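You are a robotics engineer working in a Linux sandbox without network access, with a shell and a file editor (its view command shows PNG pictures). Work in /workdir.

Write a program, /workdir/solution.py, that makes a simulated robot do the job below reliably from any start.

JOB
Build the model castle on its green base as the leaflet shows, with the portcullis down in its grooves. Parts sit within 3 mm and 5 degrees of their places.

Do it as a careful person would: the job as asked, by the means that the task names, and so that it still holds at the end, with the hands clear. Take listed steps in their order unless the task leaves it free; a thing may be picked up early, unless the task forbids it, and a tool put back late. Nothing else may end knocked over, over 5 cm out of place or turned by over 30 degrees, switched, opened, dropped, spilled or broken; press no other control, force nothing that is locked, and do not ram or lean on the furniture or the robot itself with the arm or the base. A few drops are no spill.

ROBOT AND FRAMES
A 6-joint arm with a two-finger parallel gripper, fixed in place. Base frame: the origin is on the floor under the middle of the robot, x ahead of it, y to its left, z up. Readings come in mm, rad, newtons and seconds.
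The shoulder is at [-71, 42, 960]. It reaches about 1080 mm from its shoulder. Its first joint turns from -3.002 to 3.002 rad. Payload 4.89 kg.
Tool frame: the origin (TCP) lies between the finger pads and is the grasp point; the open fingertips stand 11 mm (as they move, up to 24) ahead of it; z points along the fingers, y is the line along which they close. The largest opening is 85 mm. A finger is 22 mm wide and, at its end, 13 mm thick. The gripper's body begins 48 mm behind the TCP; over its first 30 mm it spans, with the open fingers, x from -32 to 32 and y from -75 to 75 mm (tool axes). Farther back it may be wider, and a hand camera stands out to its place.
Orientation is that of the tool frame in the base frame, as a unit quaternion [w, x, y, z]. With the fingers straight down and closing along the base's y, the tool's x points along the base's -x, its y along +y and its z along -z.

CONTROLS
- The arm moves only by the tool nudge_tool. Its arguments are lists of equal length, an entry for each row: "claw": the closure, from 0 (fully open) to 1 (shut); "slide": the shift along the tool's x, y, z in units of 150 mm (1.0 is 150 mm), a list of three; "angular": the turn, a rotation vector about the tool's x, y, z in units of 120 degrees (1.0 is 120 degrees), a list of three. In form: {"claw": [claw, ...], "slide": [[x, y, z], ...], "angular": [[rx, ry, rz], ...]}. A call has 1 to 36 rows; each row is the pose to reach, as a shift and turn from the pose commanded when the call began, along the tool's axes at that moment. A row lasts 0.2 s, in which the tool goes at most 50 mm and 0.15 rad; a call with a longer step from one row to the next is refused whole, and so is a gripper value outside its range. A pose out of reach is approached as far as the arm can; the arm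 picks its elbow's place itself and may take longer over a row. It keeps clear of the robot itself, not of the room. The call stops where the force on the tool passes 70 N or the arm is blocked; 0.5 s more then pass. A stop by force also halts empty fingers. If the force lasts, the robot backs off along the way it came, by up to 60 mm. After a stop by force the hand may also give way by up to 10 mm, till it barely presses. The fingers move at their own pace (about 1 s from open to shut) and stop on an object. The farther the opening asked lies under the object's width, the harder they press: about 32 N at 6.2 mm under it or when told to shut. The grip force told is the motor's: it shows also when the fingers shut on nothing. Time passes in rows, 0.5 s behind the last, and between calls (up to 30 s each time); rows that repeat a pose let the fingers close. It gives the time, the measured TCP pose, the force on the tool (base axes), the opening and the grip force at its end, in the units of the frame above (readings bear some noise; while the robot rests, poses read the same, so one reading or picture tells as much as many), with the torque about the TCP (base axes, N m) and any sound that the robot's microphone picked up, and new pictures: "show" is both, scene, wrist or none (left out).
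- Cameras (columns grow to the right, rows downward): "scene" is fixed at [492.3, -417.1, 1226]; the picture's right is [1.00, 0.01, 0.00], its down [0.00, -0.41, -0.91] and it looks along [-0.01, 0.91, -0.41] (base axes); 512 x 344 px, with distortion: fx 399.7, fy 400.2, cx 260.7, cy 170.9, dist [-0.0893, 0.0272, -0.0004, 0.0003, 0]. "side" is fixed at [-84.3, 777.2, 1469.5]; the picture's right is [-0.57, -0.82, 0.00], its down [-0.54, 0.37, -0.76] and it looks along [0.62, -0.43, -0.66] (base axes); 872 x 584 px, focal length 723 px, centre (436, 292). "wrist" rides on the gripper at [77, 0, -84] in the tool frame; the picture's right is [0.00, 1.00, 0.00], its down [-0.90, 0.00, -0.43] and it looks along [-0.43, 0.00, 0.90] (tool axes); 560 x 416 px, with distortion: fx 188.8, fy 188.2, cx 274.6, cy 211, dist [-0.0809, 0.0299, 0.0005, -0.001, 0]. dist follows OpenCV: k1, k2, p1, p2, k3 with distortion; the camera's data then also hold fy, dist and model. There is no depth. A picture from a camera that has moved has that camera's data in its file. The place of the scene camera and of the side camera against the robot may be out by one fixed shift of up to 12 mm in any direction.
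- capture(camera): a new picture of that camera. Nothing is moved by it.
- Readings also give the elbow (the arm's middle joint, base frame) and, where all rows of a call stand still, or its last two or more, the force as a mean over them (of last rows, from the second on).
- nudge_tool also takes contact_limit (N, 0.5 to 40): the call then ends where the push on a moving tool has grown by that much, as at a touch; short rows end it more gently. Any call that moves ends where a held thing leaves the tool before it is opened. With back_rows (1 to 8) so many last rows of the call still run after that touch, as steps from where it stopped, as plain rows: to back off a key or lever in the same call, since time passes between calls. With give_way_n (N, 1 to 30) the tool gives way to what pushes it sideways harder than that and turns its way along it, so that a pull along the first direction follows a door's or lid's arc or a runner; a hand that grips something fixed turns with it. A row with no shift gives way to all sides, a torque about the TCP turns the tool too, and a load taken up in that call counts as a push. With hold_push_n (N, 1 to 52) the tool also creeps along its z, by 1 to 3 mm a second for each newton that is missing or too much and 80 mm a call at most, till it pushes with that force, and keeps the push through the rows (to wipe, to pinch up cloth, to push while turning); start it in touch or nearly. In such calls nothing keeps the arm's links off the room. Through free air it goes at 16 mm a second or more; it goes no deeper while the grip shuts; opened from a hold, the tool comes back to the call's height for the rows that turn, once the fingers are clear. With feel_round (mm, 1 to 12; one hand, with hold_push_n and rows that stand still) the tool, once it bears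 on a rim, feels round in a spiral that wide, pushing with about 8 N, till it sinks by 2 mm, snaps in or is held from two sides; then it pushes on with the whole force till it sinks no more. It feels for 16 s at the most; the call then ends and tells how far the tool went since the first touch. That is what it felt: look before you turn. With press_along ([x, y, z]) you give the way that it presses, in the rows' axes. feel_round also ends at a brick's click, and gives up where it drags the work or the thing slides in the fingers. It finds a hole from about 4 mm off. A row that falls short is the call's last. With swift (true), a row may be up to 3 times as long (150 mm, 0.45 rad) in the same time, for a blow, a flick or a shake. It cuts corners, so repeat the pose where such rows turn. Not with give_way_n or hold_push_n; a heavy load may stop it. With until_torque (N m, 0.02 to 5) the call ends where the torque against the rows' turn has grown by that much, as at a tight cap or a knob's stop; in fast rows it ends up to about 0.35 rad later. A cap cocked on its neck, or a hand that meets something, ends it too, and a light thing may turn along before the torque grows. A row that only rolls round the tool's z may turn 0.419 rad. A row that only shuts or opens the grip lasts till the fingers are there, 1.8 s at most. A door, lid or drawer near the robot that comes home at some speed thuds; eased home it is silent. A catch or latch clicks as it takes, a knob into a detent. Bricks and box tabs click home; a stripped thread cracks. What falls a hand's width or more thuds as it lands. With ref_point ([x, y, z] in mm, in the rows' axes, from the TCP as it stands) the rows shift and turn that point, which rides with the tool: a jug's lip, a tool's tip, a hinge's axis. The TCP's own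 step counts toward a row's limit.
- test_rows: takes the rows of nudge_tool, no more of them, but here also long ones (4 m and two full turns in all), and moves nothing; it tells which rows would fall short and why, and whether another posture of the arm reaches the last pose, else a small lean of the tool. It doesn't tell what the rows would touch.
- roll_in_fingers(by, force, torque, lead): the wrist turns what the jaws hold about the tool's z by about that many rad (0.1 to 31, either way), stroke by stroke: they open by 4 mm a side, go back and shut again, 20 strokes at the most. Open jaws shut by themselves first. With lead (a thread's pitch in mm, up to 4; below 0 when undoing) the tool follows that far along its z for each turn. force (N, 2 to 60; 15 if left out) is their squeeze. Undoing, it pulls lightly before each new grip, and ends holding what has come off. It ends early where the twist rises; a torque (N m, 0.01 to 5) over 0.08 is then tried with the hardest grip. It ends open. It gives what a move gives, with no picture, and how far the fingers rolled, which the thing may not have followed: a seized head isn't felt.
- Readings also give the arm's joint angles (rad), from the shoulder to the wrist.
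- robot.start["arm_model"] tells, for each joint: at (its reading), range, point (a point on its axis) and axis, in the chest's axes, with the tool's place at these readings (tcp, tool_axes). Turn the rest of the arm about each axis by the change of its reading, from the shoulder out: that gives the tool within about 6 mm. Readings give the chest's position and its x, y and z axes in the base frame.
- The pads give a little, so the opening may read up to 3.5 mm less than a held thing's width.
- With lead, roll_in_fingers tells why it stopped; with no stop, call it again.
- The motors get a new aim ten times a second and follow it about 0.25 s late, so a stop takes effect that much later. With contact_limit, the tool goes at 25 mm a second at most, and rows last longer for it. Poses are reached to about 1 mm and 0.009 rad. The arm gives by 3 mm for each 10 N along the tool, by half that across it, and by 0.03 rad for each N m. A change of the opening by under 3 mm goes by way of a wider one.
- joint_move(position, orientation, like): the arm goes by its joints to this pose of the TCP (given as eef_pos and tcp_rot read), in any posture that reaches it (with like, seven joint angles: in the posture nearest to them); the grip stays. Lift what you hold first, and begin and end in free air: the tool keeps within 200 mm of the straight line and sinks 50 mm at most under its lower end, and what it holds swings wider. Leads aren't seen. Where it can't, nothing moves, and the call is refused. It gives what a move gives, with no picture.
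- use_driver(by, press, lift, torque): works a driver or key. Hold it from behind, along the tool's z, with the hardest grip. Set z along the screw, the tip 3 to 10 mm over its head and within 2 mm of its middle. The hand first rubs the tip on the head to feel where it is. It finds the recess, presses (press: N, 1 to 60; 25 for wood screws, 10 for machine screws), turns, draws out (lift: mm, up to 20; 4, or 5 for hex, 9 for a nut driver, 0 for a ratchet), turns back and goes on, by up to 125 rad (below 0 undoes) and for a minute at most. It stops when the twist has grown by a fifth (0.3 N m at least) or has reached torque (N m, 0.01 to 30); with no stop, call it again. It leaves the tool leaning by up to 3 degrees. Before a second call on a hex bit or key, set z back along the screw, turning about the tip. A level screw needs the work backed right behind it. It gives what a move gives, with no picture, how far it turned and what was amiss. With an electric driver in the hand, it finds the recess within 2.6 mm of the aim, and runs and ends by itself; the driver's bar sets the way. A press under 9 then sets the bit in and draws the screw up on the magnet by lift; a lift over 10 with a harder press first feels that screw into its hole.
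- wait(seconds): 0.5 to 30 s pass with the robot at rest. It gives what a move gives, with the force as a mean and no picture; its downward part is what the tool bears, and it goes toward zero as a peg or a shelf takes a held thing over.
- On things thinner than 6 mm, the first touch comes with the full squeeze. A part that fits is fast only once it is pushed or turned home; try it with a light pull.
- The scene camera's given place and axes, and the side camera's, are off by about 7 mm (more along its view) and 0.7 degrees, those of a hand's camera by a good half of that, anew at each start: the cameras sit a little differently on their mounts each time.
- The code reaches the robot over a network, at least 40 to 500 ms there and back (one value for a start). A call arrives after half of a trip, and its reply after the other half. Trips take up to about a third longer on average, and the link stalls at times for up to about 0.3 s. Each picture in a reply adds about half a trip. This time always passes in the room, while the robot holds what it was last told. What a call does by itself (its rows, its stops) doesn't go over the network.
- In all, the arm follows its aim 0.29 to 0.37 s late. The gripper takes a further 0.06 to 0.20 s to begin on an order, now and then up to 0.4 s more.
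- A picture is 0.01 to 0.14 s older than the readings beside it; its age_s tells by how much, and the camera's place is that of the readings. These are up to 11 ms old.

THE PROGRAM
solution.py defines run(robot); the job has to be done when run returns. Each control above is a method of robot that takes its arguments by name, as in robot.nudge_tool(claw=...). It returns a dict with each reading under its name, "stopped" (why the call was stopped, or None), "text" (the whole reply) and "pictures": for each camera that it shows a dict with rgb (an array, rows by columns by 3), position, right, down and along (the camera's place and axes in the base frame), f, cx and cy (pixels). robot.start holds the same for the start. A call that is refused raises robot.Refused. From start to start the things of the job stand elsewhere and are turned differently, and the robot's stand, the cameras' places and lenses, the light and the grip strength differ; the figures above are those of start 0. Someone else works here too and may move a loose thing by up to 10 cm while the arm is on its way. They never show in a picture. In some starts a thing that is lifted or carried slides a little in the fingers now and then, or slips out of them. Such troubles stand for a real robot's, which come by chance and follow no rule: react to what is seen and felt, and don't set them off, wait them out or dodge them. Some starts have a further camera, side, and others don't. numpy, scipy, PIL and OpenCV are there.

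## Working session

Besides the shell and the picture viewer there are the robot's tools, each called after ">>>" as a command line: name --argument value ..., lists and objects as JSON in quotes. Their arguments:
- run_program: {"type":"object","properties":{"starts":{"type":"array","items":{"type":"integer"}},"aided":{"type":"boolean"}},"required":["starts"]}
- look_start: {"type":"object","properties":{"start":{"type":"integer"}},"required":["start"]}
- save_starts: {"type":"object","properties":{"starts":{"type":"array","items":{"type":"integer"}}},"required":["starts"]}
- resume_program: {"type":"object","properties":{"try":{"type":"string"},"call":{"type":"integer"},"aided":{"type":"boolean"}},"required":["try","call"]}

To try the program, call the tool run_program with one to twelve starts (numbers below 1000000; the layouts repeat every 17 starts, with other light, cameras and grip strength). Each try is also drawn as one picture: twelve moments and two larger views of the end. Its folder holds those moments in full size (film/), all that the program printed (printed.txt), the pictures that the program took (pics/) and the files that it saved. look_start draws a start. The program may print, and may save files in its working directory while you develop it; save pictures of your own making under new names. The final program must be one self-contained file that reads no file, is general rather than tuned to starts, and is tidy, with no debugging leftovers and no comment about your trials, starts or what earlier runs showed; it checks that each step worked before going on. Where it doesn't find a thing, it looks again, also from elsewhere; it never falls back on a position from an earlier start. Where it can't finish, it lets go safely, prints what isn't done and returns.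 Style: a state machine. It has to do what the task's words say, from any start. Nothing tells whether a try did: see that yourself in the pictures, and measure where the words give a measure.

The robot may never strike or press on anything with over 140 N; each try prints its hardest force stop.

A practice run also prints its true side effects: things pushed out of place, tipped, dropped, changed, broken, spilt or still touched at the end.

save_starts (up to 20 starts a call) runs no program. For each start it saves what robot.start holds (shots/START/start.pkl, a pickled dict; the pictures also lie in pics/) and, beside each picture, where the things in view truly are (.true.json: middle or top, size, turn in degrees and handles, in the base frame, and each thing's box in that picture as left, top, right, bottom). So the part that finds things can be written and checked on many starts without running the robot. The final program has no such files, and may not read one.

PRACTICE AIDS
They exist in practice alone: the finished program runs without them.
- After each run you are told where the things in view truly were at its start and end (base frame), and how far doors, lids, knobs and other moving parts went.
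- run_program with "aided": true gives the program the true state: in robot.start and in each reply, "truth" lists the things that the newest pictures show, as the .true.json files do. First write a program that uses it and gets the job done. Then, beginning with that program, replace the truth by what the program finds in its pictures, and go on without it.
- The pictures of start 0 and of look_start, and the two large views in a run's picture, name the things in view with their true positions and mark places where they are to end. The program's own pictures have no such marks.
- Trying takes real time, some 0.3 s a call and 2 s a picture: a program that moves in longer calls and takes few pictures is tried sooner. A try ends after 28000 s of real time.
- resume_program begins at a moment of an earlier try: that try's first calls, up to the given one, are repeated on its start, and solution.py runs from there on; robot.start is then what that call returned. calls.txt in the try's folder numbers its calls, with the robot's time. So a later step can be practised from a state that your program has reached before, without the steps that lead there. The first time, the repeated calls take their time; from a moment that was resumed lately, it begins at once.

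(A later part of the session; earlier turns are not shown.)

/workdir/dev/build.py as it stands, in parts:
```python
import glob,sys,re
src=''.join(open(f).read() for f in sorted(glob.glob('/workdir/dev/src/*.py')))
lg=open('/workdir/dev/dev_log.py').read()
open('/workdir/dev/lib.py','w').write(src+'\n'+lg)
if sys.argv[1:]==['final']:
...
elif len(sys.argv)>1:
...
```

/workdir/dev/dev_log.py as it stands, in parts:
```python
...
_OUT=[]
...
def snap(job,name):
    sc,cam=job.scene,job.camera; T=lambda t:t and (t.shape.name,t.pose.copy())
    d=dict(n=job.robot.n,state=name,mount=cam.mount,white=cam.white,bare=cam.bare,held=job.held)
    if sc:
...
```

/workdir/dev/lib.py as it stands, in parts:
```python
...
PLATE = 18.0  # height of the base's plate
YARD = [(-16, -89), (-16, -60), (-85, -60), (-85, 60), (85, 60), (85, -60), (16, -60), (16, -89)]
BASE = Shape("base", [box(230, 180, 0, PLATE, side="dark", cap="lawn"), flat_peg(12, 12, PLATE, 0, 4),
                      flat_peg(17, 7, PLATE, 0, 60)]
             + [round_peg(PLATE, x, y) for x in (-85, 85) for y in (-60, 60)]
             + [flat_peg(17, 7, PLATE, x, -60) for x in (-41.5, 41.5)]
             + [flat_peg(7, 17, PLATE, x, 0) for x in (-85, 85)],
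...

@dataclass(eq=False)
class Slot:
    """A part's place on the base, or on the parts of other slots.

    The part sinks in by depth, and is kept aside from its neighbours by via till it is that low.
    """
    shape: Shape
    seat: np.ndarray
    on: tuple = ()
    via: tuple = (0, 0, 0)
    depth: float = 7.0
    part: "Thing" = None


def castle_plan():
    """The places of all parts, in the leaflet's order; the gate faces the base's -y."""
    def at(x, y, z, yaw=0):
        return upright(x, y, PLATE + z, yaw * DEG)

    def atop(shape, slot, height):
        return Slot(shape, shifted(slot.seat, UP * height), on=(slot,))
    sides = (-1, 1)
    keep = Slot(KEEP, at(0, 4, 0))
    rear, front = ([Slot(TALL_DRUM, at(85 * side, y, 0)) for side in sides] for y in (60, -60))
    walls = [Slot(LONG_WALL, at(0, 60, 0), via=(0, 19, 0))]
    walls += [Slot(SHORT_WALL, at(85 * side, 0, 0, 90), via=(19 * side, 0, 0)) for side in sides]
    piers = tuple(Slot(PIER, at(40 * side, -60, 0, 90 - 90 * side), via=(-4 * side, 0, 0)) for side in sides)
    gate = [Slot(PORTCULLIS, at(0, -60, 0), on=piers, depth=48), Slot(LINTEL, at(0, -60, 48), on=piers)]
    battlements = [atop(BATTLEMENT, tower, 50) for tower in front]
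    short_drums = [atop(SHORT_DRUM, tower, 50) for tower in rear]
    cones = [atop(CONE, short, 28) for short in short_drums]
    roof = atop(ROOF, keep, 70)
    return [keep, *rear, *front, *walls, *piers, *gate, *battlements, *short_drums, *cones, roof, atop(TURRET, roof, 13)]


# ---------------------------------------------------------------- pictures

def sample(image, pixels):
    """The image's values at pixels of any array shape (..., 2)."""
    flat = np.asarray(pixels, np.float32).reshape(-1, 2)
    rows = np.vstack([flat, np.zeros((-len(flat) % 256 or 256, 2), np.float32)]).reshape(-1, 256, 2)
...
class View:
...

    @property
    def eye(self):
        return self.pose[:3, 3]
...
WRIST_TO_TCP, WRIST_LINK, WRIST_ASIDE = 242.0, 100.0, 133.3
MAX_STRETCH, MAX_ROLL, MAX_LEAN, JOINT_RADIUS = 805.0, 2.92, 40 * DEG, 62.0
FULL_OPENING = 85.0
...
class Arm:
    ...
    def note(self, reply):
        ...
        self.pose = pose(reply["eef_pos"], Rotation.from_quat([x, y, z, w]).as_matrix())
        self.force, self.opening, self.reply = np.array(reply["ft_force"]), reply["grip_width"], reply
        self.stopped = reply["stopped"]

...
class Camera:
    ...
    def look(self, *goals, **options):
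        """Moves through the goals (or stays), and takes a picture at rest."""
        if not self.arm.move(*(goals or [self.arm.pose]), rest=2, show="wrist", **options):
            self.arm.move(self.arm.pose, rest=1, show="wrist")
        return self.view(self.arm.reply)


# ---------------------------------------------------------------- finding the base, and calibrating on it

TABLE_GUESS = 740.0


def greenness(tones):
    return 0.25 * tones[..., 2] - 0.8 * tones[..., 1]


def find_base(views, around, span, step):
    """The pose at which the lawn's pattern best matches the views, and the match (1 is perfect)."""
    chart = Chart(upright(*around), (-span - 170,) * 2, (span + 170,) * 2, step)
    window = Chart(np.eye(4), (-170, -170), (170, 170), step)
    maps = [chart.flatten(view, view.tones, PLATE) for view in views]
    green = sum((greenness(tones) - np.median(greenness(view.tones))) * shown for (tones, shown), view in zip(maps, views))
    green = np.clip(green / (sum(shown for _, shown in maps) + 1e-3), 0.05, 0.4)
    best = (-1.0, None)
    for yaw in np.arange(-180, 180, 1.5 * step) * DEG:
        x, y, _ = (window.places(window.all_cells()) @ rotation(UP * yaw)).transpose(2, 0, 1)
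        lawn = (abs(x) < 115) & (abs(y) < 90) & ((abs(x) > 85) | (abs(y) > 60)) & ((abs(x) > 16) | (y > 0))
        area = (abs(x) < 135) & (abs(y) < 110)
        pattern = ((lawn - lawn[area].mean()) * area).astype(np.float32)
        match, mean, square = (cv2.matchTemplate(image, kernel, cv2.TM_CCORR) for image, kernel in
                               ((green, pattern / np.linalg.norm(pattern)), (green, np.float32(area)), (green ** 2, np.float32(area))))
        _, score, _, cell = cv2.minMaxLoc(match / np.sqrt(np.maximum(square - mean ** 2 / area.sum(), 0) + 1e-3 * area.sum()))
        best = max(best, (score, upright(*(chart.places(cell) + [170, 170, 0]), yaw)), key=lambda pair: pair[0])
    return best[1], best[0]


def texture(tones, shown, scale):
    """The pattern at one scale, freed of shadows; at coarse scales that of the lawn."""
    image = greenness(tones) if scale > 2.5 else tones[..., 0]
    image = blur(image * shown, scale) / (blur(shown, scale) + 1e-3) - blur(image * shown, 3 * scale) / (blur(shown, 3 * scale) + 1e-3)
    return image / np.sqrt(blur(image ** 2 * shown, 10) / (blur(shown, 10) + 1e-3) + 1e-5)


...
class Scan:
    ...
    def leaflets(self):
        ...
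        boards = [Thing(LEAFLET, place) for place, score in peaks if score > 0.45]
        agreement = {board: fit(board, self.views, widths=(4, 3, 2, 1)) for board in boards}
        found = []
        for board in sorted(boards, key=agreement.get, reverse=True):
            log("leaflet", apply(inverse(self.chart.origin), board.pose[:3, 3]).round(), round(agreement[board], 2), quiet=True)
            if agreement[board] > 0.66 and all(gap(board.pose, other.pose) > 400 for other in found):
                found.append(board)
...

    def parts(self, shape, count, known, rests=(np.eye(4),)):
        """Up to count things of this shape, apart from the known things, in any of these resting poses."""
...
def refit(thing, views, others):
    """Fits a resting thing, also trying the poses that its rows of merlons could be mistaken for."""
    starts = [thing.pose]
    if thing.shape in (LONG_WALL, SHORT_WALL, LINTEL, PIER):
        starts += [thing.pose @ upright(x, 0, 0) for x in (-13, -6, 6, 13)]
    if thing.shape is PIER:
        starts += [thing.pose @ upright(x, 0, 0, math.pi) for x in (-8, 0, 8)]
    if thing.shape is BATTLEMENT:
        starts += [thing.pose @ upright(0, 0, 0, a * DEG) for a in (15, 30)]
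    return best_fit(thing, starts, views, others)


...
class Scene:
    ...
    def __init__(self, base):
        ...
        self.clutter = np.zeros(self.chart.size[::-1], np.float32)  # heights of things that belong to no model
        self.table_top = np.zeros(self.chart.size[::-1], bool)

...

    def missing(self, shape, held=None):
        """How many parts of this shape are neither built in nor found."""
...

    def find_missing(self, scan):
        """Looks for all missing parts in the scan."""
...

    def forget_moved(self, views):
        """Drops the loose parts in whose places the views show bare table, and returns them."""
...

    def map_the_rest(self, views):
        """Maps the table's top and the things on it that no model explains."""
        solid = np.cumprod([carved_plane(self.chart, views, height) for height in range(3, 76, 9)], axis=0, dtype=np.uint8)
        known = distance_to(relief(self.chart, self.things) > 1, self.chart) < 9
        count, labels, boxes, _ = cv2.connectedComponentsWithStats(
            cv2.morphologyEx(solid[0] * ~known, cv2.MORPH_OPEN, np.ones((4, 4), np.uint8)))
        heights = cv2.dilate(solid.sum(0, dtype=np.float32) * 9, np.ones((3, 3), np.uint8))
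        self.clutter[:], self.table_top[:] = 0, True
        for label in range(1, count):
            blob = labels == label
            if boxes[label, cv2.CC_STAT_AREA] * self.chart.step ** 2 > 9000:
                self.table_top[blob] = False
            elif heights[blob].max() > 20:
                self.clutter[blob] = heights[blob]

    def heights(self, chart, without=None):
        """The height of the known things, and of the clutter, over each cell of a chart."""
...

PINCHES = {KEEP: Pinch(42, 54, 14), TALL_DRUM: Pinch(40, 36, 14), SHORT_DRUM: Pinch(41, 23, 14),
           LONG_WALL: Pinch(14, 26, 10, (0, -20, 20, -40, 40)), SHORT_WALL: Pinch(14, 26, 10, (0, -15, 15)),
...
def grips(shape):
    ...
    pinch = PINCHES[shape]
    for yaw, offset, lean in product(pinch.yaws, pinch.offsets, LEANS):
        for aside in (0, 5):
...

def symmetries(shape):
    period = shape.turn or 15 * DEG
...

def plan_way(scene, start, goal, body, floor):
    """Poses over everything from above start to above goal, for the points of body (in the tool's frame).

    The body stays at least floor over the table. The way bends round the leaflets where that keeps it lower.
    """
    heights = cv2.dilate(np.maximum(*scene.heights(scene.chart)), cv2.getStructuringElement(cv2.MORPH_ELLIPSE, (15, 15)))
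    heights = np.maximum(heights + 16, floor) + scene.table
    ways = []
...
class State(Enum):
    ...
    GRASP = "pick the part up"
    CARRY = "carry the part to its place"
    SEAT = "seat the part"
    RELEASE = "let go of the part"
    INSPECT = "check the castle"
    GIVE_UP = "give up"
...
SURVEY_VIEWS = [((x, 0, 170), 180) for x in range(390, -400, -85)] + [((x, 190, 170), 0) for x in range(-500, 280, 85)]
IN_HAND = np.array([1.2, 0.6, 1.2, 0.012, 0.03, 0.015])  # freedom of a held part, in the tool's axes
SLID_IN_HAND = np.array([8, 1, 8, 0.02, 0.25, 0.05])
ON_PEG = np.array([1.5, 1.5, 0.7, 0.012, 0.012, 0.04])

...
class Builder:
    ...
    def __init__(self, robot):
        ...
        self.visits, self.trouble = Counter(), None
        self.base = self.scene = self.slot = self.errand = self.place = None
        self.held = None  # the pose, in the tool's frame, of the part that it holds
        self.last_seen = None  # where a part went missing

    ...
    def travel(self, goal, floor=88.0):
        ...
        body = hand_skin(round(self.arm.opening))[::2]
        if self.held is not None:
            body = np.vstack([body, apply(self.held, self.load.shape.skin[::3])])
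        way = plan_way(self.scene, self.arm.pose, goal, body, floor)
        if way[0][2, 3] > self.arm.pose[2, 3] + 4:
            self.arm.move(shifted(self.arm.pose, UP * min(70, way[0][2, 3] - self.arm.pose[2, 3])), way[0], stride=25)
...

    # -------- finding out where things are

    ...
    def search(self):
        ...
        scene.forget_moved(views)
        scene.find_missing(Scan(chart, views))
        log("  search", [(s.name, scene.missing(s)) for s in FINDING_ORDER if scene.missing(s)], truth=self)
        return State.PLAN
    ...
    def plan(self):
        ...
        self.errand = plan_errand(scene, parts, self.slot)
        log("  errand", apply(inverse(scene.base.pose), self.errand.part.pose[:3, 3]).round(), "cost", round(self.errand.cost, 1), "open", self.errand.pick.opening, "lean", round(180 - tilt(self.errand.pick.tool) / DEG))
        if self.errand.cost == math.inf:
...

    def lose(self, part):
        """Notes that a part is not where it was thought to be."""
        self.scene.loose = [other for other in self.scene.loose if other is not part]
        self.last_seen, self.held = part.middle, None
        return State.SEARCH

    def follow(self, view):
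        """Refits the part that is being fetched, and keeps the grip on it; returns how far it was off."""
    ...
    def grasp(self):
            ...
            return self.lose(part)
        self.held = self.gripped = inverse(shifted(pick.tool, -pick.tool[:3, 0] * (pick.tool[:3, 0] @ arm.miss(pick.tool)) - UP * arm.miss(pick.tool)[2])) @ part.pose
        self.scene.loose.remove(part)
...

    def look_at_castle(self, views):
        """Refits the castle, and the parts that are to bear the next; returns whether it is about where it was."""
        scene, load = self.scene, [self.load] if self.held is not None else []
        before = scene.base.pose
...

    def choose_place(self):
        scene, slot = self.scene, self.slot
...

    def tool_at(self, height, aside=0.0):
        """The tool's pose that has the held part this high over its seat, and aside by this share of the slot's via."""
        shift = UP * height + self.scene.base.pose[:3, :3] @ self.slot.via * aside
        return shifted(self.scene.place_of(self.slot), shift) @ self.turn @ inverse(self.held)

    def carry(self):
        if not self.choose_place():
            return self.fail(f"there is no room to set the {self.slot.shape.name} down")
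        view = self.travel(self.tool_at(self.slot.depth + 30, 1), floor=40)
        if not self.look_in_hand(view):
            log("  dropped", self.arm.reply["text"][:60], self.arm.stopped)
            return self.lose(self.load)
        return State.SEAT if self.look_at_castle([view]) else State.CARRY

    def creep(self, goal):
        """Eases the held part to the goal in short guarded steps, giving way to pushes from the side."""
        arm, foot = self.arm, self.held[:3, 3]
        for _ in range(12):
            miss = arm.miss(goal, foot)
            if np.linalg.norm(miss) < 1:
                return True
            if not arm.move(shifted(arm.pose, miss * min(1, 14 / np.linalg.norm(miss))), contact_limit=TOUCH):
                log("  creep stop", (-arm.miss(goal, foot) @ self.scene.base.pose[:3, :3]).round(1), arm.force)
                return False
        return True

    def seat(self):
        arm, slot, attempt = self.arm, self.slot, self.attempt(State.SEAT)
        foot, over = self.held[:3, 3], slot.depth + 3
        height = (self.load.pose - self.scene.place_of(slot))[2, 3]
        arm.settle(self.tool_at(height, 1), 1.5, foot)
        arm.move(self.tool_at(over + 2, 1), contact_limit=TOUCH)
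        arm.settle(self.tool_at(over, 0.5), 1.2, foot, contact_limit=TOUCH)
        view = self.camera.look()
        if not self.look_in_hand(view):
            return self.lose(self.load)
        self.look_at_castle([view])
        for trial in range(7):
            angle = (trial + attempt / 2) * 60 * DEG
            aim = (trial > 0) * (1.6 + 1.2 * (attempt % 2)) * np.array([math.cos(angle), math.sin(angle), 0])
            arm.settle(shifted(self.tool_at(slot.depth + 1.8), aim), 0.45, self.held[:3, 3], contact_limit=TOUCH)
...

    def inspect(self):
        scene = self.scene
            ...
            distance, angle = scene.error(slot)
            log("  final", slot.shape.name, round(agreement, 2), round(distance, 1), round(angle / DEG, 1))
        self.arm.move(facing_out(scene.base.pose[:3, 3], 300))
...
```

View /workdir/v/a.png

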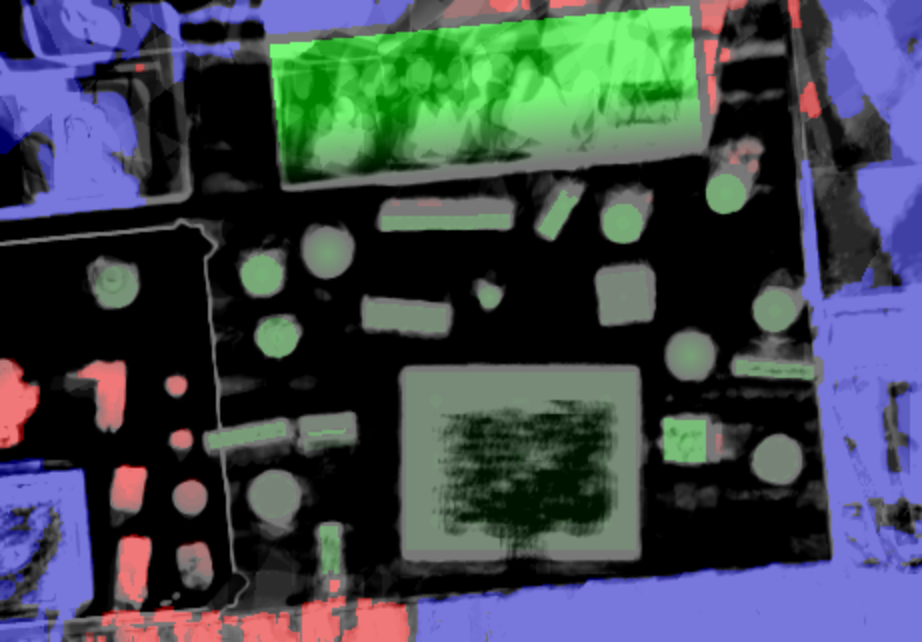

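```bash
cd /workdir/dev; cp -r src src_011; cat > e3.py <<'E'
from ed import *
# ---- kit
sub('20','YARD = [(-16, -89), (-16, -60), (-85, -60), (-85, 60), (85, 60), (85, -60), (16, -60), (16, -89)]',
 'YARD = [(-16, -88), (-16, -59.5), (-85, -59.5), (-85, 59.5), (85, 59.5), (85, -59.5), (16, -59.5), (16, -88)]')
sub('20','box(230, 180, 0, PLATE, side="dark", cap="lawn")','box(230, 180, 0, PLATE, taper=0.85, side="dark", cap="lawn")')
sub('20','for x in (-41.5, 41.5)','for x in (-42, 42)')
sub('20','''

@dataclass(eq=False)
class Slot:''','''FLAT_PORTCULLIS_PLACEHOLDER

@dataclass(eq=False)
class Slot:''')
sub('20','FLAT_PORTCULLIS_PLACEHOLDER','''
# The turns (rotation vectors, in degrees) by which each part may lie fallen.
SIDE, END, HEAD = (90, 0, 0), (0, 90, 0), (180, 0, 0)
FALLS = {KEEP: [SIDE], TALL_DRUM: [SIDE], SHORT_DRUM: [SIDE, HEAD], LONG_WALL: [SIDE, END, HEAD], SHORT_WALL: [SIDE, END, HEAD],
         PIER: [SIDE, (-90, 0, 0), END, (0, -90, 0), HEAD], PORTCULLIS: [SIDE], LINTEL: [SIDE, END, HEAD],
         BATTLEMENT: [SIDE, HEAD], CONE: [(122.3, 0, 0)], ROOF: [SIDE, END, HEAD], TURRET: [SIDE]}


def resting(shape, axes):
    """The pose at which the shape, with these axes, touches the table and has its middle over the origin."""
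    return pose(-(axes @ shape.middle) * LEVEL - UP * (shape.corners @ axes[2]).min(), axes)
''')
sub('20','''    The part sinks in by depth, and is kept aside from its neighbours by via till it is that low.
''','''    The part sinks in by depth, and is kept aside from its neighbours by via till it is that low.
    It may be let go once it is no more than slack over its seat.
''')
sub('20','''    depth: float = 7.0
''','''    depth: float = 7.0
    slack: float = 2.4
''')
sub('20','on=piers, depth=48)','on=piers, depth=48, slack=12)')
# ---- arm
sub('40','805.0, 2.92, 40 * DEG, 62.0','805.0, 2.92, 53 * DEG, 62.0')
sub('40','''        self.force, self.opening, self.reply = np.array(reply["ft_force"]), reply["grip_width"], reply
        self.stopped = reply["stopped"]''','''        self.force, self.opening, self.squeeze = np.array(reply["ft_force"]), reply["grip_width"], reply["grasp_force"]
        self.stopped, self.reply = reply["stopped"], reply''')
# ---- hand
sub('45','''        if not self.arm.move(*(goals or [self.arm.pose]), rest=2, show="wrist", **options):
            self.arm.move(self.arm.pose, rest=1, show="wrist")
        return self.view(self.arm.reply)
''','''        if not self.arm.move(*(goals or [self.arm.pose]), rest=2, show="wrist", **options):
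            self.arm.move(self.arm.pose, rest=1, show="wrist")
        return self.view(self.arm.reply)


IN_HAND = np.array([1.0, 0.5, 0.15, 0.01, 0.025, 0.012])  # freedom of a held part, in the tool's axes
SLID_IN_HAND = np.array([8, 1, 8, 0.02, 0.25, 0.05])


def grain(view):
    """The picture's fine pattern, freed of light and shade."""
    fine = blur(view.tones[..., 0], 0.7) - blur(view.tones[..., 0], 2.0)
    return fine / np.sqrt(blur(fine ** 2, 4) + 1e-4)


class Load:
    """A part in the fingers. It rides with the hand camera, so it looks the same for as long as it doesn't slide."""

    def __init__(self, arm, part, view):
        self.arm, self.shape, self.width, self.squeeze = arm, part.shape, arm.opening, arm.squeeze
        self.gripped = self.in_hand = inverse(view.tool) @ part.pose
        outline = np.zeros_like(view.clear)
        for solid in part.shape.solids:
            cv2.fillConvexPoly(outline, cv2.convexHull(np.round(view.project(apply(part.pose, solid.corners))).astype(np.int32)), 1)
        self.pixels = np.argwhere(cv2.erode(outline, np.ones((5, 5), np.uint8)) * view.clear > 0)[:, ::-1]
        self.grain = sample(grain(view), self.pixels)

    @property
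    def part(self):
        return Thing(self.shape, self.arm.pose @ self.in_hand)

    @property
    def grip(self):
        return Grip(inverse(self.in_hand), self.width)

    @property
    def is_gone(self):
        return self.arm.opening < self.width - min(3.5, 0.6 * self.width)

    def looks_the_same(self, view):
        if len(self.pixels) < 250:
            return True
        shifts = np.arange(-12, 13)
        likeness = sample(grain(view), self.pixels + np.outer(shifts, [0, 1])[:, None])
        likeness = unit(likeness - likeness.mean(1, keepdims=True)) @ unit(self.grain - self.grain.mean())
        log("  like", len(self.pixels), likeness[10:15].round(2), round(likeness[abs(shifts) > 1].max(), 2))
        return likeness[abs(shifts) < 2].max() > max(0.25, likeness[abs(shifts) > 1].max() - 0.05)

    def track(self, view, others):
        """Refits the part to the view, and returns whether it is still held as it was gripped."""
        part, frame = Thing(self.shape, view.tool @ self.gripped), view.tool[:3, :3]
        firm = self.arm.squeeze > 0.6 * self.squeeze and self.looks_the_same(view)
        if firm:
            agreement = fit(part, [view], others, IN_HAND, frame, NARROW)
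        else:
            starts = [shifted(turned(part.pose, frame[:, 1] * turn, view.tool[:3, 3]), -UP * drop)
                      for drop in (0, 4, 8, 12, 16) for turn in (0, -0.15, 0.15)]
            agreement = best_fit(part, starts, [view], others, freedom=SLID_IN_HAND, frame=frame)
        self.in_hand = inverse(view.tool) @ part.pose
        log("  in hand" if firm else "  SLID", f"{agreement:.2f}", (self.in_hand - self.gripped)[:3, 3].round(1), (rotation_vector((self.in_hand @ inverse(self.gripped))[:3, :3]) / DEG).round(1), self.arm.squeeze)
        return firm
''')
# ---- find
sub('55','''        agreement = {board: fit(board, self.views, widths=(4, 3, 2, 1)) for board in boards}
''','''        agreement = {board: fit(board, self.views, widths=(4, 3, 2, 1)) for board in boards}
        for board in (board for board in boards if 0.5 < agreement[board] < 0.7):
            starts = [board.pose @ upright(x, 0, 0) for x in (0, -60, -40, -20, 20, 40, 60)]
            agreement[board] = best_fit(board, starts, self.views, widths=(4, 3, 2, 1))
''')
sub('55','''    starts = [thing.pose]
    if thing.shape in''','''    starts = [thing.pose]
    if thing.shape in''')
sub('55','''    if thing.shape is PIER:
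        starts += [thing.pose @ upright(x, 0, 0, math.pi) for x in (-8, 0, 8)]
    if thing.shape is BATTLEMENT:
        starts += [thing.pose @ upright(0, 0, 0, a * DEG) for a in (15, 30)]
    return best_fit(thing, starts, views, others)''','''    if thing.shape is PIER:
        starts += [thing.pose @ upright(x, 0, 0, math.pi) for x in (-8, 0, 8)]
    if thing.shape is BATTLEMENT:
        starts += [thing.pose @ upright(0, 0, 0, a * DEG) for a in (15, 30)]
    level = apply(thing.pose, thing.shape.corners)[:, 2].min()
    return best_fit(thing, [start for start in starts if abs(apply(start, thing.shape.corners)[:, 2].min() - level) < 1], views, others)''')
# ---- scene
cut('60','    def find_missing','    def forget_moved','''    def find_missing(self, scan, fallen=False):
        """Looks in the scan for all missing parts: standing, or also fallen."""
        for shape in FINDING_ORDER:
            if shape is PORTCULLIS and self.missing(shape):
                for both in scan.parts(PORTCULLIS_IN_HOLDER, 1, self.others(self.holder)):
                    self.fixed = [t for t in self.fixed if t is not self.holder]
                    self.holder = Thing(HOLDER, both.pose)
                    self.fixed.append(self.holder)
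                    self.loose.append(Thing(PORTCULLIS, shifted(both.pose, UP * HOLDER_FLOOR)))
            if self.missing(shape) and (fallen or shape is not PORTCULLIS):
                rests = [resting(shape, rotation(np.array(turn) * DEG)) for turn in [(0, 0, 0)] + FALLS[shape] * fallen]
                self.loose += scan.parts(shape, self.missing(shape), self.things, rests)

''')
cut('60','    def missing(self','    def find_missing','''    def missing(self, shape):
        """How many parts of this shape are neither built in nor found."""
        return sum(slot.shape is shape and not slot.part for slot in self.slots) - sum(part.shape is shape for part in self.loose)

''')
cut('60','    def map_the_rest','    def heights','''    def map_the_rest(self, views):
        """Maps the part of the table that the kit stands on, and the small things that no model explains."""
        outline = self.chart.cells(np.vstack([thing.corners for thing in [self.base, *self.loose]]))
        cv2.fillConvexPoly(self.table_top, cv2.convexHull(outline.astype(np.int32)), 1)
        solid = np.cumprod([carved_plane(self.chart, views, height) for height in range(3, 76, 9)], axis=0, dtype=np.uint8)
        known = distance_to(relief(self.chart, self.things) > 1, self.chart) < 9
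        count, labels, boxes, _ = cv2.connectedComponentsWithStats(
            cv2.morphologyEx(solid[0] * ~known, cv2.MORPH_OPEN, np.ones((4, 4), np.uint8)))
        heights = cv2.dilate(solid.sum(0, dtype=np.float32) * 9, np.ones((3, 3), np.uint8))
        self.clutter[:] = 0
        for label in range(1, count):
            blob = labels == label
            if boxes[label, cv2.CC_STAT_AREA] * self.chart.step ** 2 < 9000 and heights[blob].max() > 20:
                self.clutter[blob] = heights[blob]

''')
sub('60','np.zeros(self.chart.size[::-1], bool)','np.zeros(self.chart.size[::-1], np.uint8)')
sub('55','def parts(self, shape, count, known, rests=(np.eye(4),)):','def parts(self, shape, count, known, rests=(np.eye(4),)):')
# ---- plan
cut('65','PINCHES = {','@dataclass\nclass Grip','''PINCHES = {KEEP: Pinch(42, 54, 14, (0, -12, 12)), TALL_DRUM: Pinch(40, 36, 14), SHORT_DRUM: Pinch(41, 21, 14),
           LONG_WALL: Pinch(14, 24, 13, (0, -20, 20, -45, 45)), SHORT_WALL: Pinch(14, 24, 13, (0, -15, 15, -30, 30)),
           PIER: Pinch(18, 36, 14, (0, -5, 5, -15, 15), (0, math.pi)), PORTCULLIS: Pinch(4, 38, 14),
           LINTEL: Pinch(24, 12, 9, (0, -15, 15, -30, 30)), BATTLEMENT: Pinch(45, 9, 6.3), CONE: Pinch(44, 9, 6.3),
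           ROOF: Pinch(48, 9, 6.3), TURRET: Pinch(22, 17, 12)}
LEANS = np.array([0, -8, 8, -16, 16, -24, 24, -32, 32, -40, 40]) * DEG


''')
sub('65','''def symmetries(shape):''','''def quarter_turns(shape, axes):
    """The quarter turns of a resting shape about its level axes that the fingers can span: axis, angle, new axes."""
    return [(axis, angle, rotation(axes[:, axis] * angle) @ axes) for axis in range(3) for angle in (-math.pi / 2, math.pi / 2)
            if abs(axes[2, axis]) < 0.1 and np.ptp(shape.corners[:, axis]) < FULL_OPENING - 4]


def turns_to_stand(shape, axes, limit=2):
    """How many quarter turns set a resting shape on its foot, or so nearly that it settles there."""
    if axes[2, 2] > 0.8:
        return 0
    return 1 + min((turns_to_stand(shape, new, limit - 1) for _, _, new in quarter_turns(shape, axes) if limit), default=math.inf)


def turning_grips(shape, axes, axis, angle):
    """The ways to hold a resting shape across one of its axes, aslant, so that the hand can turn it by the angle."""
    rests = [resting(shape, axes), resting(shape, rotation(axes[:, axis] * angle) @ axes)]
    low, high = shape.corners[:, axis].min(), shape.corners[:, axis].max()
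    faces = [shape.skin[abs(shape.skin[:, axis] - end) < 1.5] for end in (low, high)]
    width, across = high - low, np.eye(3)[axis]
    hand = hand_skin(min(FULL_OPENING, round(width + 9)))
    tips = np.array(list(product(np.arange(-shape.reach, shape.reach, 2.0), repeat=2)))
    for side, bias in product((-1, 1), np.array([-7, 0, 7]) * DEG):
        ahead = rotation(across * (bias - angle / 2)) @ -axes[2]
        frame = pose(shape.middle + across * ((low + high) / 2 - shape.middle[axis]),
                     np.c_[np.cross(side * across, ahead), side * across, ahead])
        on_pad = [((abs(off[..., 0]) < 9.5) & (abs(off[..., 1] + 17) < 14)).sum(1) / min(len(face), 14)
                  for face in faces for off in [apply(inverse(frame), face)[:, ::2] - tips[:, None]]]
        cover = np.minimum(np.minimum(*on_pad), 1)
        costs = 4 * (1 - cover) + np.linalg.norm(tips - [0, 10], axis=1) / 25
        for i in sorted(np.flatnonzero(cover > 0.25), key=costs.__getitem__):
            tool = frame @ pose((tips[i, 0], 0, tips[i, 1] - tip_ahead(width)))
            points = apply(tool, hand)
            if min(apply(rest, points)[:, 2].min() for rest in rests) > 1.8 and clearance(shape.hull, points).min() > 1:
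                yield Grip(tool, width, costs[i] + 8 * abs(bias))
                break


def symmetries(shape):''')
cut('65','@dataclass\nclass Errand','def plan_way','''@dataclass
class Errand:
    """A part to fetch, and how. With a rest, it is first to be set down again, resting so."""
    part: Thing
    pick: Stance
    width: float
    cost: float
    rest: np.ndarray = None


DETOUR = 18.0  # the cost of setting a part down and gripping it anew


def plan_errand(scene, parts, slot):
    """The best way to take one of the parts: straight to the slot, or else to a better place and pose on the table."""
    place, shape = scene.place_of(slot), slot.shape
    room, via = Room(scene, place[:3, 3]), scene.base.pose[:3, :3] @ slot.via
    place_costs = [room.best_stance(place, shape, grip, via).cost for grip in grips(shape)]
    detour = min(place_costs) + DETOUR
    errands = [Errand(parts[0], NO_STANCE, 0, math.inf)]
    for part in parts:
        room, axes = Room(scene, part.middle, without=part), part.pose[:3, :3]
        for grip, cost in zip(grips(shape), place_costs) if turns_to_stand(shape, axes) == 0 else ():
            pick = room.best_stance(part.pose, shape, grip)
            errands.append(Errand(part, pick, grip.width, grip.cost + pick.cost + min(cost, detour), np.eye(4) if cost > detour else None))
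        for axis, angle, new in quarter_turns(shape, axes):
            turns = turns_to_stand(shape, new, 1)
            for grip in turning_grips(shape, axes, axis, angle) if turns < turns_to_stand(shape, axes) else ():
                pick = room.stance(part.pose @ grip.tool, grip.width)
                errands.append(Errand(part, pick, grip.width, grip.cost + pick.cost + detour + DETOUR * turns, resting(shape, new)))
    return min(errands, key=cost_of)


def free_spots(scene, part, count):
    """The roomiest spots on the table that are near a part and well within reach."""
    places = scene.chart.places(scene.chart.all_cells())
    room = distance_to((np.maximum(*scene.heights(scene.chart)) > 1) | (scene.table_top == 0), scene.chart)
    merit = np.minimum(room, part.shape.reach + 35) - 0.05 * np.linalg.norm(places - part.middle, axis=2) \\
        - 0.3 * np.maximum(np.linalg.norm((places - FIRST_AXIS) * LEVEL, axis=2) - 680, 0) - 999 * (room < 12)
    for _ in range(count):
        cell = cv2.minMaxLoc(merit)[3]
        yield scene.chart.places(cell)
        cv2.circle(merit, cell, 25, -999, -1)


def plan_set_down(scene, load, rest, urgent):
    """The stance for putting the held part down, resting so: on a free spot, or right below if that is urgent and can be."""
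    part, grip = load.part, load.grip
    if part.shape is PORTCULLIS and scene.holder:
        place = shifted(scene.holder.pose, UP * HOLDER_FLOOR)
        return Room(scene, place[:3, 3]).best_stance(place, PORTCULLIS, grip)
    below = np.r_[part.middle[:2], scene.table]
    spots = [below] if urgent and sample(scene.table_top, scene.chart.cells(below)) else []
    stances = [NO_STANCE]
    for spot in [*spots, *free_spots(scene, part, 4)]:
        room = Room(scene, spot)
        for turn in np.arange(-180, 180, 15) * DEG:
            place = upright(*spot, heading(part.pose @ inverse(rest)) + turn) @ rest
            stance, free = room.stance(place @ grip.tool, grip.width), room.around(apply(place, part.shape.skin) + 3 * UP).min()
            if free > 2.5:
                effort = np.linalg.norm(spot - below) + 60 * abs(turn)
                stances.append(Stance(stance.tool, stance.opening, stance.cost + 60 / min(free, 30) + effort * (0.2 if urgent else 0.003)))
    return min(stances, key=cost_of)


''')
sub('65','def plan_way(scene, start, goal, body, floor):','def plan_way(scene, start, goal, body, floor, margin):')
sub('65','The body stays at least floor over the table. The way bends round the leaflets where that keeps it lower.','The body stays floor over the table and margin over things. The way bends round the leaflets where that keeps it lower.')
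sub('65','np.maximum(heights + 16, floor)','np.maximum(heights + margin, floor)')
# ---- job
sub('70','''    CARRY = "carry''','''    LIFT = "lift the part"
    CARRY = "carry''')
sub('70','''    INSPECT = "check''','''    SET_DOWN = "set the part down for a new grip"
    INSPECT = "check''')
cut('70','IN_HAND = ','ON_PEG','')
sub('70','ON_PEG = np.array([1.5, 1.5, 0.7, 0.012, 0.012, 0.04])','ON_PEG = np.array([1.5, 1.5, 0.4, 0.012, 0.012, 0.04])  # freedom of a seated part')
sub('70','''        self.base = self.scene = self.slot = self.errand = self.place = None
        self.held = None  # the pose, in the tool's frame, of the part that it holds
''','''        self.base = self.scene = self.slot = self.errand = self.load = None
        self.place = self.turn = None  # the stance at the slot, and which of its like turns the part has there
''')
cut('70','    @property\n    def load','    # -------- finding out','''    def travel(self, goal):
        """Goes up, over everything, and to the goal or above it; returns a picture from where it got to."""
        arm, body = self.arm, hand_skin(round(self.arm.opening))[::2]
        if self.load:
            body = np.vstack([body, apply(self.load.in_hand, self.load.shape.skin[::3])])
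            way, options = plan_way(self.scene, arm.pose, goal, body, 22, 25), {"contact_limit": TOUCH}
        else:
            way, options = plan_way(self.scene, arm.pose, goal, body, 88, 16), {}
        if way[0][2, 3] > arm.pose[2, 3] + 4 and \\
                not arm.move(shifted(arm.pose, UP * min(70, way[0][2, 3] - arm.pose[2, 3])), way[0], stride=25, **options):
            return self.camera.look()
        return self.camera.look(*way[1:], stride=32, **options)

    def rise(self, height):
        return self.arm.move(within_reach(shifted(self.arm.pose, UP * height)), stride=20)

    def let_go(self, opening):
        """Opens the fingers and draws them up clear of the part, which it returns."""
        arm, part, self.load = self.arm, self.load.part, None
        arm.set_opening(opening)
        arm.move(shifted(arm.pose, UP * (part.corners[:, 2].max() + 6 - apply(arm.pose, hand_skin(opening))[:, 2].min())), stride=14)
        return part

''')
sub('70','''        scene.find_missing(Scan(chart, views))
''','''        scene.find_missing(Scan(chart, views), fallen=True)
''')
cut('70','    def lose(self','    def follow','''    def lose(self, part):
        """Notes that a part is not where it was thought to be."""
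        self.scene.loose = [other for other in self.scene.loose if other is not part]
        self.last_seen, self.load = part.middle, None
        return State.SEARCH

''')
cut('70','''        self.held = self.gripped = inverse(shifted''','    def look_at_castle','''        view, miss = self.camera.look(), arm.miss(pick.tool)
        part.pose = view.tool @ inverse(shifted(pick.tool, -pick.tool[:3, 0] * (pick.tool[:3, 0] @ miss) - UP * miss[2])) @ part.pose
        before = part.pose
        agreement = fit(part, [view], self.scene.others(part), ON_TABLE / 25, widths=NARROW)
        log("  gripped", round(agreement, 2), ((part.pose - before)[:3, 3] @ view.tool[:3, :3]).round(1), round(angle_between(part.pose, before) / DEG, 1))
        self.scene.loose.remove(part)
        self.load = Load(arm, part, view)
        return State.LIFT

    def check_load(self, view):
        """The state that has to follow if the held part has dropped or slid, else None."""
        if self.load.is_gone:
            log("  dropped", self.load.shape.name, (self.load.part.middle - self.errand.part.middle).round())
            return self.lose(self.load.part)
        return None if self.load.track(view, self.scene.things) else State.SET_DOWN

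    def lift(self):
        view = self.camera.look(shifted(self.arm.pose, UP * 20), contact_limit=TOUCH)
        return self.check_load(view) or (State.CARRY if self.errand.rest is None else State.SET_DOWN)

''')
sub('70','[self.load] if self.held is not None else []','[self.load.part] if self.load else []')
cut('70','    def choose_place','    def inspect','''    def tool_at(self, height, aside=0.0):
        """The tool's pose that has the held part this high over its seat, and aside by this share of the slot's via."""
        shift = UP * height + self.scene.base.pose[:3, :3] @ self.slot.via * aside
        return shifted(self.scene.place_of(self.slot), shift) @ self.turn @ self.load.grip.tool

    def carry(self):
        scene, slot, load = self.scene, self.slot, self.load
        place = scene.place_of(slot)
        self.place = Room(scene, place[:3, 3]).best_stance(place, slot.shape, load.grip, scene.base.pose[:3, :3] @ slot.via)
        if self.place.cost == math.inf:
            log("  NOTE no room")
            return State.SET_DOWN
        self.turn = inverse(place) @ self.place.tool @ load.in_hand
        goal = self.tool_at(slot.depth + 30, 1)
        view = self.travel(goal)
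        if mishap := self.check_load(view):
            return mishap
        if gap(view.tool, within_reach(goal)) > 15:
            log("  NOTE carry stopped", gap(view.tool, goal))
            self.rise(20)
            return State.CARRY
        return State.SEAT if self.look_at_castle([view]) else State.CARRY

    def seat(self):
        """Brings the part just over its peg, looks again, and tries there and in a ring round it till the part sinks in."""
        arm, slot, attempt = self.arm, self.slot, self.attempt(State.SEAT)
        foot, over = self.load.in_hand[:3, 3], slot.depth + 3
        arm.settle(self.tool_at(-arm.miss(self.tool_at(0), foot)[2], 1), 1.5, foot)
        clear = arm.move(self.tool_at(over + 2, 1), contact_limit=TOUCH) and arm.settle(self.tool_at(over, 0.5), 1.2, foot, contact_limit=TOUCH)
        log("  NOTE blocked" * (not clear), quiet=clear)
        view = self.camera.look()
        if mishap := self.check_load(view):
            return mishap
        if self.look_at_castle([view]) and clear:
            ring = [(1.3 + 1.2 * (attempt % 2)) * np.array([math.cos(a), math.sin(a), 0]) for a in np.arange(6) * 120.0 * DEG + np.repeat([0, 60 * DEG], 3)]
            for aim in [np.zeros(3), *ring]:
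                arm.settle(shifted(self.tool_at(slot.depth + 1.8), aim), 0.45, self.load.in_hand[:3, 3], contact_limit=TOUCH)
                log("  over", (-arm.miss(self.tool_at(0), self.load.in_hand[:3, 3]) @ self.scene.base.pose[:3, :3]).round(1), arm.stopped and "STOP")
                if self.press() and not self.load.is_gone:
                    return State.RELEASE
                if self.load.is_gone:
                    return self.lose(self.load.part)
        self.rise(25)
        return State.SET_DOWN if attempt % 2 else State.CARRY

    def press(self):
        """Lowers the part till it is home, easing it where it binds; returns whether it got there."""
        arm, slot, foot, binds = self.arm, self.slot, self.load.in_hand[:3, 3], 0
        while binds < 5:
            miss = arm.miss(self.tool_at(-3), foot)
            aside = 0.12 * arm.force * LEVEL if binds else 0.5 * miss * LEVEL * (miss[2] > 3 - slot.depth)
            free = arm.move(shifted(arm.pose, aside + UP * max(miss[2], -12)), stride=4, contact_limit=TOUCH + binds)
            height = -arm.miss(self.tool_at(0), foot)[2]
            log("  press", (-arm.miss(self.tool_at(0), foot) @ self.scene.base.pose[:3, :3]).round(1), (arm.force @ self.scene.base.pose[:3, :3]).round(1), "free" if free else "stop")
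            if height < (-1.5 if free else 1.2 if not binds else slot.slack):
                return True
            if not free and height > slot.depth - 1.2:
                return False
            binds += not free
        arm.move(shifted(arm.pose, UP * (slot.depth + 2 - height)), stride=5)
        return False

    def release(self):
        scene, slot = self.scene, self.slot
        part = slot.part = self.let_go(self.place.opening)
        view = self.camera.look(shifted(self.arm.pose, UP * 25), stride=25)
        part.pose = scene.place_of(slot) @ self.turn
        self.look_at_castle([view])
        agreement = fit(part, [view], scene.others(part), ON_PEG / (5 if slot.shape is PORTCULLIS else 1), widths=(1.3, 0.9))
        distance, angle = scene.error(slot)
        log("  placed", round(agreement, 2), (part.pose - scene.base.pose @ slot.seat)[:3, 3] @ scene.base.pose[:3, :3] // 0.1 / 10, round(angle / DEG, 1), "col", round(colour_match(part, [view], scene.others(part)), 2), truth=self)
        return State.PLAN

    def set_down(self):
        """Puts the held part on the table, or back in its holder, and has it found again there."""
        arm, load, rest = self.arm, self.load, self.errand.rest
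        stance = plan_set_down(self.scene, load, np.eye(4) if rest is None else rest, urgent=rest is None)
        if stance.cost == math.inf:
            return self.fail(f"there is no room to set the {load.shape.name} down")
        log("  set down at", apply(inverse(self.scene.base.pose), stance.tool[:3, 3]).round(), round(stance.cost, 1))
        place = stance.tool @ load.in_hand
        if gap(load.part.pose, place) > 8 or angle_between(arm.pose, stance.tool) > 25 * DEG:
            view = self.travel(stance.tool)
            if self.check_load(view) is State.SEARCH:
                return State.SEARCH
        goal = place @ load.grip.tool
        arm.settle(shifted(goal, UP * max(-arm.miss(goal)[2], 3)), 1.0, contact_limit=TOUCH)
        touched = not arm.move(shifted(goal, -UP * 16), stride=6, contact_limit=TOUCH)
        log("  set down", touched, arm.miss(goal).round(1))
        if load.is_gone:
            return self.lose(load.part)
        if not touched or arm.miss(goal)[2] < -18:
            self.rise(25)
            return State.SET_DOWN
        return self.lose(self.let_go(stance.opening))

''')
sub('70','''        if self.held is not None:
            self.arm.move(shifted(self.arm.pose, UP * (self.scene.table - 2 - self.load.corners[:, 2].min())), contact_limit=TOUCH)
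            self.arm.set_opening(self.arm.opening + 12)
''','''        if self.load:
            self.set_down()
        if self.load:
            self.arm.move(shifted(self.arm.pose, UP * (self.scene.table - 2 - self.load.part.corners[:, 2].min())), contact_limit=TOUCH)
            self.let_go(min(FULL_OPENING, round(self.load.width + 12)))
''')
sub('70','''log("  final", slot.shape.name, round(agreement, 2), round(distance, 1), round(angle / DEG, 1))''','''log("  final", slot.shape.name, round(agreement, 2), round(distance, 1), round(angle / DEG, 1), "col", round(colour_match(slot.part, views, scene.others(slot.part)), 2))''')
sub('70','''round(180 - tilt(self.errand.pick.tool) / DEG))''','''round(180 - tilt(self.errand.pick.tool) / DEG), "NOTE detour" * (self.errand.rest is not None))''')
E
python3 e3.py && sed -i 's/held=job.held/held=job.load and job.load.in_hand/' dev_log.py && python3 build.py && cat > t15.py <<'E'
from dbg import *
import sys,lib,os,types
lib._OUT.extend([open('/tmp/allx.txt','w'),open('/tmp/allx.txt','w')])
def scene9(s):
    L,cam,b,V,C=load(int(s));f=f'/tmp/S{s}.pkl';S=Scene(b)
    if not os.path.exists(f):
        sc=Scan(S.chart,V);S.fixed+=sc.leaflets();S.find_missing(sc);pickle.dump([[(t.shape.name,t.pose) for t in l] for l in (S.fixed,S.loose)],open(f,'wb'))
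    N={x.name:x for x in (*FINDING_ORDER,LEAFLET,HOLDER)}
    S.fixed,S.loose=[[Thing(N[n],p) for n,p in l] for l in pickle.load(open(f,'rb'))]
    S.map_the_rest(V);return S
def fake_load(e):
    return types.SimpleNamespace(part=Thing(e.part.shape,shifted(e.part.pose,UP*20)),grip=Grip(inverse(e.part.pose)@e.pick.tool,e.width))
if __name__=='__main__':
  for s in sys.argv[1:]:
    S=scene9(s);b=S.base;out=[]
    for sl in S.slots:
      for k in range(3):
        t0=time.time();e=plan_errand(S,[p for p in S.loose if p.shape is sl.shape],sl);t1=time.time();S.loose.remove(e.part)
        if e.cost==math.inf: out.append(f'{sl.shape.name} NO {apply(inverse(b.pose),e.part.middle).round()}');break
        out.append(f'{sl.shape.name[:6]} {e.cost:.0f} m{(e.pick.opening-e.width)/2:.0f} l{180-tilt(e.pick.tool)/DEG:.0f}')
        if e.rest is None: break
        st=plan_set_down(S,fake_load(e),e.rest,False);e.part.pose=st.tool@inverse(e.pick.tool)@e.part.pose;S.loose.append(e.part)
        out.append(f'DETOUR to {apply(inverse(b.pose),e.part.middle).round()} {st.cost:.1f} t{time.time()-t1:.1f}')
      sl.part=Thing(sl.shape,S.place_of(sl))
    print(s,' | '.join(out),flush=True)
E
(python3 t15.py 19 18 24 32 & python3 t15.py 29 31 25 23; wait)
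```

```text
19 keep 5 m11 l0 | tall d 5 m11 l0 | tall d 5 m11 l0 | tall d 5 m11 l0 | tall d 5 m11 l0 | long w 12 m4 l8 | short  12 m11 l8 | short  12 m11 l8 | gate p 6 m11 l8 | gate p 38 m2 l40 | DETOUR to [134. 196.  28.] 5.4 t0.9 | gate p 6 m11 l8 | portcu 9 m11 l0 | lintel 6 m11 l0 | battle 5 m11 l0 | battle 5 m11 l0 | short  5 m11 l0 | short  5 m11 l0 | cone r 5 m11 l0 | cone r 5 m11 l0 | keep r 5 m11 l0 | turret 11 m11 l0
29 keep 6 m11 l0 | tall d 5 m11 l0 | tall d 5 m11 l0 | tall d 6 m11 l8 | tall d 7 m11 l16 | long w 10 m11 l8 | short  13 m11 l8 | short  13 m8 l8 | gate p 6 m11 l8 | gate p 8 m11 l16 | portcu 9 m11 l0 | lintel 7 m11 l0 | battle 5 m11 l0 | battle 5 m11 l0 | short  5 m11 l0 | short  5 m11 l0 | cone r 5 m11 l0 | cone r 6 m11 l8 | keep r 5 m11 l0 | turret 11 m11 l0
18 keep 6 m11 l8 | tall d 5 m11 l0 | tall d 5 m11 l0 | tall d 5 m11 l0 | tall d 5 m11 l0 | long w 9 m11 l8 | short  12 m11 l8 | short  16 m11 l8 | gate p 6 m11 l8 | gate p 7 m11 l8 | portcu 9 m11 l0 | lintel 6 m11 l0 | battle 5 m11 l0 | battle 6 m11 l0 | short  5 m11 l0 | short  5 m11 l0 | cone r 5 m11 l0 | cone r 5 m11 l0 | keep r 6 m11 l0 | turret 19 m11 l16
31 keep 5 m11 l0 | tall d 5 m11 l0 | tall d 5 m11 l0 | tall d 5 m11 l0 | tall d 10 m8 l40 | long w 9 m11 l8 | short  12 m11 l8 | short  12 m11 l8 | gate p 6 m11 l8 | gate p 6 m11 l8 | portcu 9 m11 l0 | lintel 7 m11 l0 | battle 5 m11 l0 | battle 5 m11 l0 | short  5 m11 l0 | short  5 m11 l0 | cone r 5 m11 l0 | cone r 5 m11 l0 | keep r 5 m11 l0 | turret 11 m11 l0
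24 keep 5 m11 l0 | tall d 5 m11 l0 | tall d 5 m11 l0 | tall d 6 m11 l8 | tall d 6 m11 l16 | long w 9 m11 l8 | short  12 m11 l8 | short  12 m11 l8 | gate p 6 m11 l8 | gate p 7 m11 l16 | portcu 9 m11 l0 | lintel 6 m11 l0 | battle 5 m11 l0 | battle 5 m11 l0 | short  5 m11 l0 | short  5 m11 l0 | cone r 5 m11 l0 | cone r 5 m11 l0 | keep r 5 m11 l0 | turret 11 m11 l0
25 keep 5 m11 l0 | tall d 5 m11 l0 | tall d 5 m11 l0 | tall d 5 m11 l0 | tall d 6 m11 l16 | long w 10 m11 l8 | short  12 m11 l8 | short  12 m11 l8 | gate p 6 m11 l8 | gate p 6 m11 l8 | portcu 9 m11 l0 | lintel 7 m11 l0 | battle 5 m11 l0 | battle 5 m11 l0 | short  5 m11 l0 | short  6 m11 l8 | cone r 5 m11 l0 | cone r 5 m11 l0 | keep r 5 m11 l0 | turret 11 m11 l0
32 keep 5 m11 l0 | tall d 5 m11 l0 | tall d 5 m11 l0 | tall d 5 m11 l0 | tall d 5 m11 l0 | long w 9 m11 l8 | short  12 m11 l8 | short  12 m11 l8 | gate p 6 m11 l8 | gate p 15 m11 l8 | portcu 9 m11 l0 | lintel 6 m11 l0 | battle 5 m11 l0 | battle 5 m11 l0 | short  5 m11 l0 | short  5 m11 l0 | cone r 5 m11 l0 | cone r 5 m11 l0 | keep r 8 m11 l24 | turret 11 m11 l0
23 keep 6 m8 l0 | tall d 5 m11 l0 | tall d 5 m11 l0 | tall d 5 m11 l0 | tall d 6 m11 l0 | long w 9 m11 l8 | short  13 m8 l8 | short  13 m8 l8 | gate p 6 m11 l8 | gate p 8 m11 l16 | portcu 9 m11 l0 | lintel 6 m11 l0 | battle 5 m11 l0 | battle 5 m11 l0 | short  5 m11 l0 | short  5 m11 l0 | cone r 5 m11 l0 | cone r 5 m11 l0 | keep r 8 m11 l24 | turret 11 m11 l0
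```

```bash
cd /workdir/dev; cat > e4.py <<'E'
from ed import *
cut('65','    for yaw, offset, lean in product(pinch','def quarter_turns','''    for yaw, offset, lean, shorter in product(pinch.yaws, pinch.offsets, LEANS, (0, 5) if pinch.depth > 10 else (0,)):
        for aside in (0, 5):
            depth = min(pinch.depth - shorter, (pinch.height - 2.5 - (11 - aside) * abs(math.sin(lean))) / math.cos(lean))
            if depth > 3.8:
                contact = downward((offset, 0, pinch.height), yaw) @ pose(axes=rotation([0, lean, 0]))
                yield Grip(contact @ pose((math.copysign(aside, lean), 0, depth - tip_ahead(pinch.width))), pinch.width,
                           4 * abs(lean) + abs(offset) / 30 + aside / 5 + shorter / 5)
                break


''')
E
python3 e4.py; python3 build.py -; (python3 t15.py 19 18 & python3 t15.py 23; wait)
cat > sm.py <<'E'
"""summarise runs: python3 sm.py 011"""
import sys,glob,re
fl=lambda l:[float(x) for x in re.findall(r'-?\d+\.\d*',l)]
for d in sorted(glob.glob(f'/workdir/runs/{sys.argv[1]}*')):
    L=open(d+'/out.txt').read().splitlines();print('==',d.split('/')[-1],L[-1],'|',open(d+'/printed.txt').read().strip()[:90])
    cur='';overs=0;out=[];prev=''
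    for l in L:
        if l.startswith('['):
            m=l.split();cur=m[0]+' '+' '.join(m[2:])
            if m[2]=='SEARCH' or m[2]=='SET_DOWN': out.append(cur)
            if m[2]=='RELEASE' and overs>2: out.append(f'{cur}: {overs} tries')
            if m[2]=='RELEASE' or m[2]=='PLAN': overs=0
            continue
        w=l.split()
        if not w: continue
        bad=False
        if w[0]=='over': overs+=1
        if w[0]=='follow': bad=float(w[1])<.6 or float(w[2])>2.5
        if w[0]=='gripped': bad=float(w[1])<.6 or max(map(abs,fl(l)[1:]))>1.6
        if w[0]=='castle': bad=float(w[1])<.65 or max(map(abs,fl(l)[1:]))>2
        if w[0]=='in': bad=float(w[2])<.55 or max(map(abs,fl(l)[1:-1]))>2.5
        if w[0]=='placed': bad=float(w[1])<.6 or max(map(abs,fl(l.split('TRUTH')[0])[1:]))>2
        if w[0]=='final': bad=fl(l)[0]<.55 or fl(l)[1]>2 or fl(l)[2]>3
        if w[0]=='SLID': l+=prev
        if w[0] in('dropped','no','Traceback','File','SLID','set') or 'NOTE' in l or 'Error' in l or 'TRUTH' in l or 'STOP' in l: bad=True
        if bad: out.append(f'{cur}: {" ".join(l.split())}')
        prev=l
    n=int(sys.argv[2]) if len(sys.argv)>2 else 14
    for o in out[:n]: print('  ',o[:200])
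    if len(out)>n: print('   ...',len(out)-n,'more')
E
```

```text
23 keep 6 m8 l0 | tall d 5 m11 l0 | tall d 5 m11 l0 | tall d 5 m11 l0 | tall d 6 m11 l0 | long w 9 m11 l0 | short  8 m8 l0 | short  8 m8 l0 | gate p 6 m11 l8 | gate p 7 m11 l0 | portcu 8 m11 l0 | lintel 6 m11 l0 | battle 5 m11 l0 | battle 5 m11 l0 | short  5 m11 l0 | short  5 m11 l0 | cone r 5 m11 l0 | cone r 5 m11 l0 | keep r 8 m11 l24 | turret 6 m11 l0
19 keep 5 m11 l0 | tall d 5 m11 l0 | tall d 5 m11 l0 | tall d 5 m11 l0 | tall d 5 m11 l0 | long w 11 m8 l0 | short  6 m11 l0 | short  7 m11 l0 | gate p 6 m11 l8 | gate p 37 m4 l40 | DETOUR to [134. 196.  28.] 5.4 t0.7 | gate p 6 m11 l8 | portcu 8 m11 l0 | lintel 6 m11 l0 | battle 5 m11 l0 | battle 5 m11 l0 | short  5 m11 l0 | short  5 m11 l0 | cone r 5 m11 l0 | cone r 5 m11 l0 | keep r 5 m11 l0 | turret 6 m11 l0
18 keep 6 m11 l8 | tall d 5 m11 l0 | tall d 5 m11 l0 | tall d 5 m11 l0 | tall d 5 m11 l0 | long w 9 m11 l0 | short  6 m11 l0 | short  11 m11 l0 | gate p 6 m11 l8 | gate p 7 m11 l8 | portcu 8 m11 l0 | lintel 6 m11 l0 | battle 5 m11 l0 | battle 6 m11 l0 | short  5 m11 l0 | short  5 m11 l0 | cone r 5 m11 l0 | cone r 5 m11 l0 | keep r 6 m11 l0 | turret 7 m11 l8
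```

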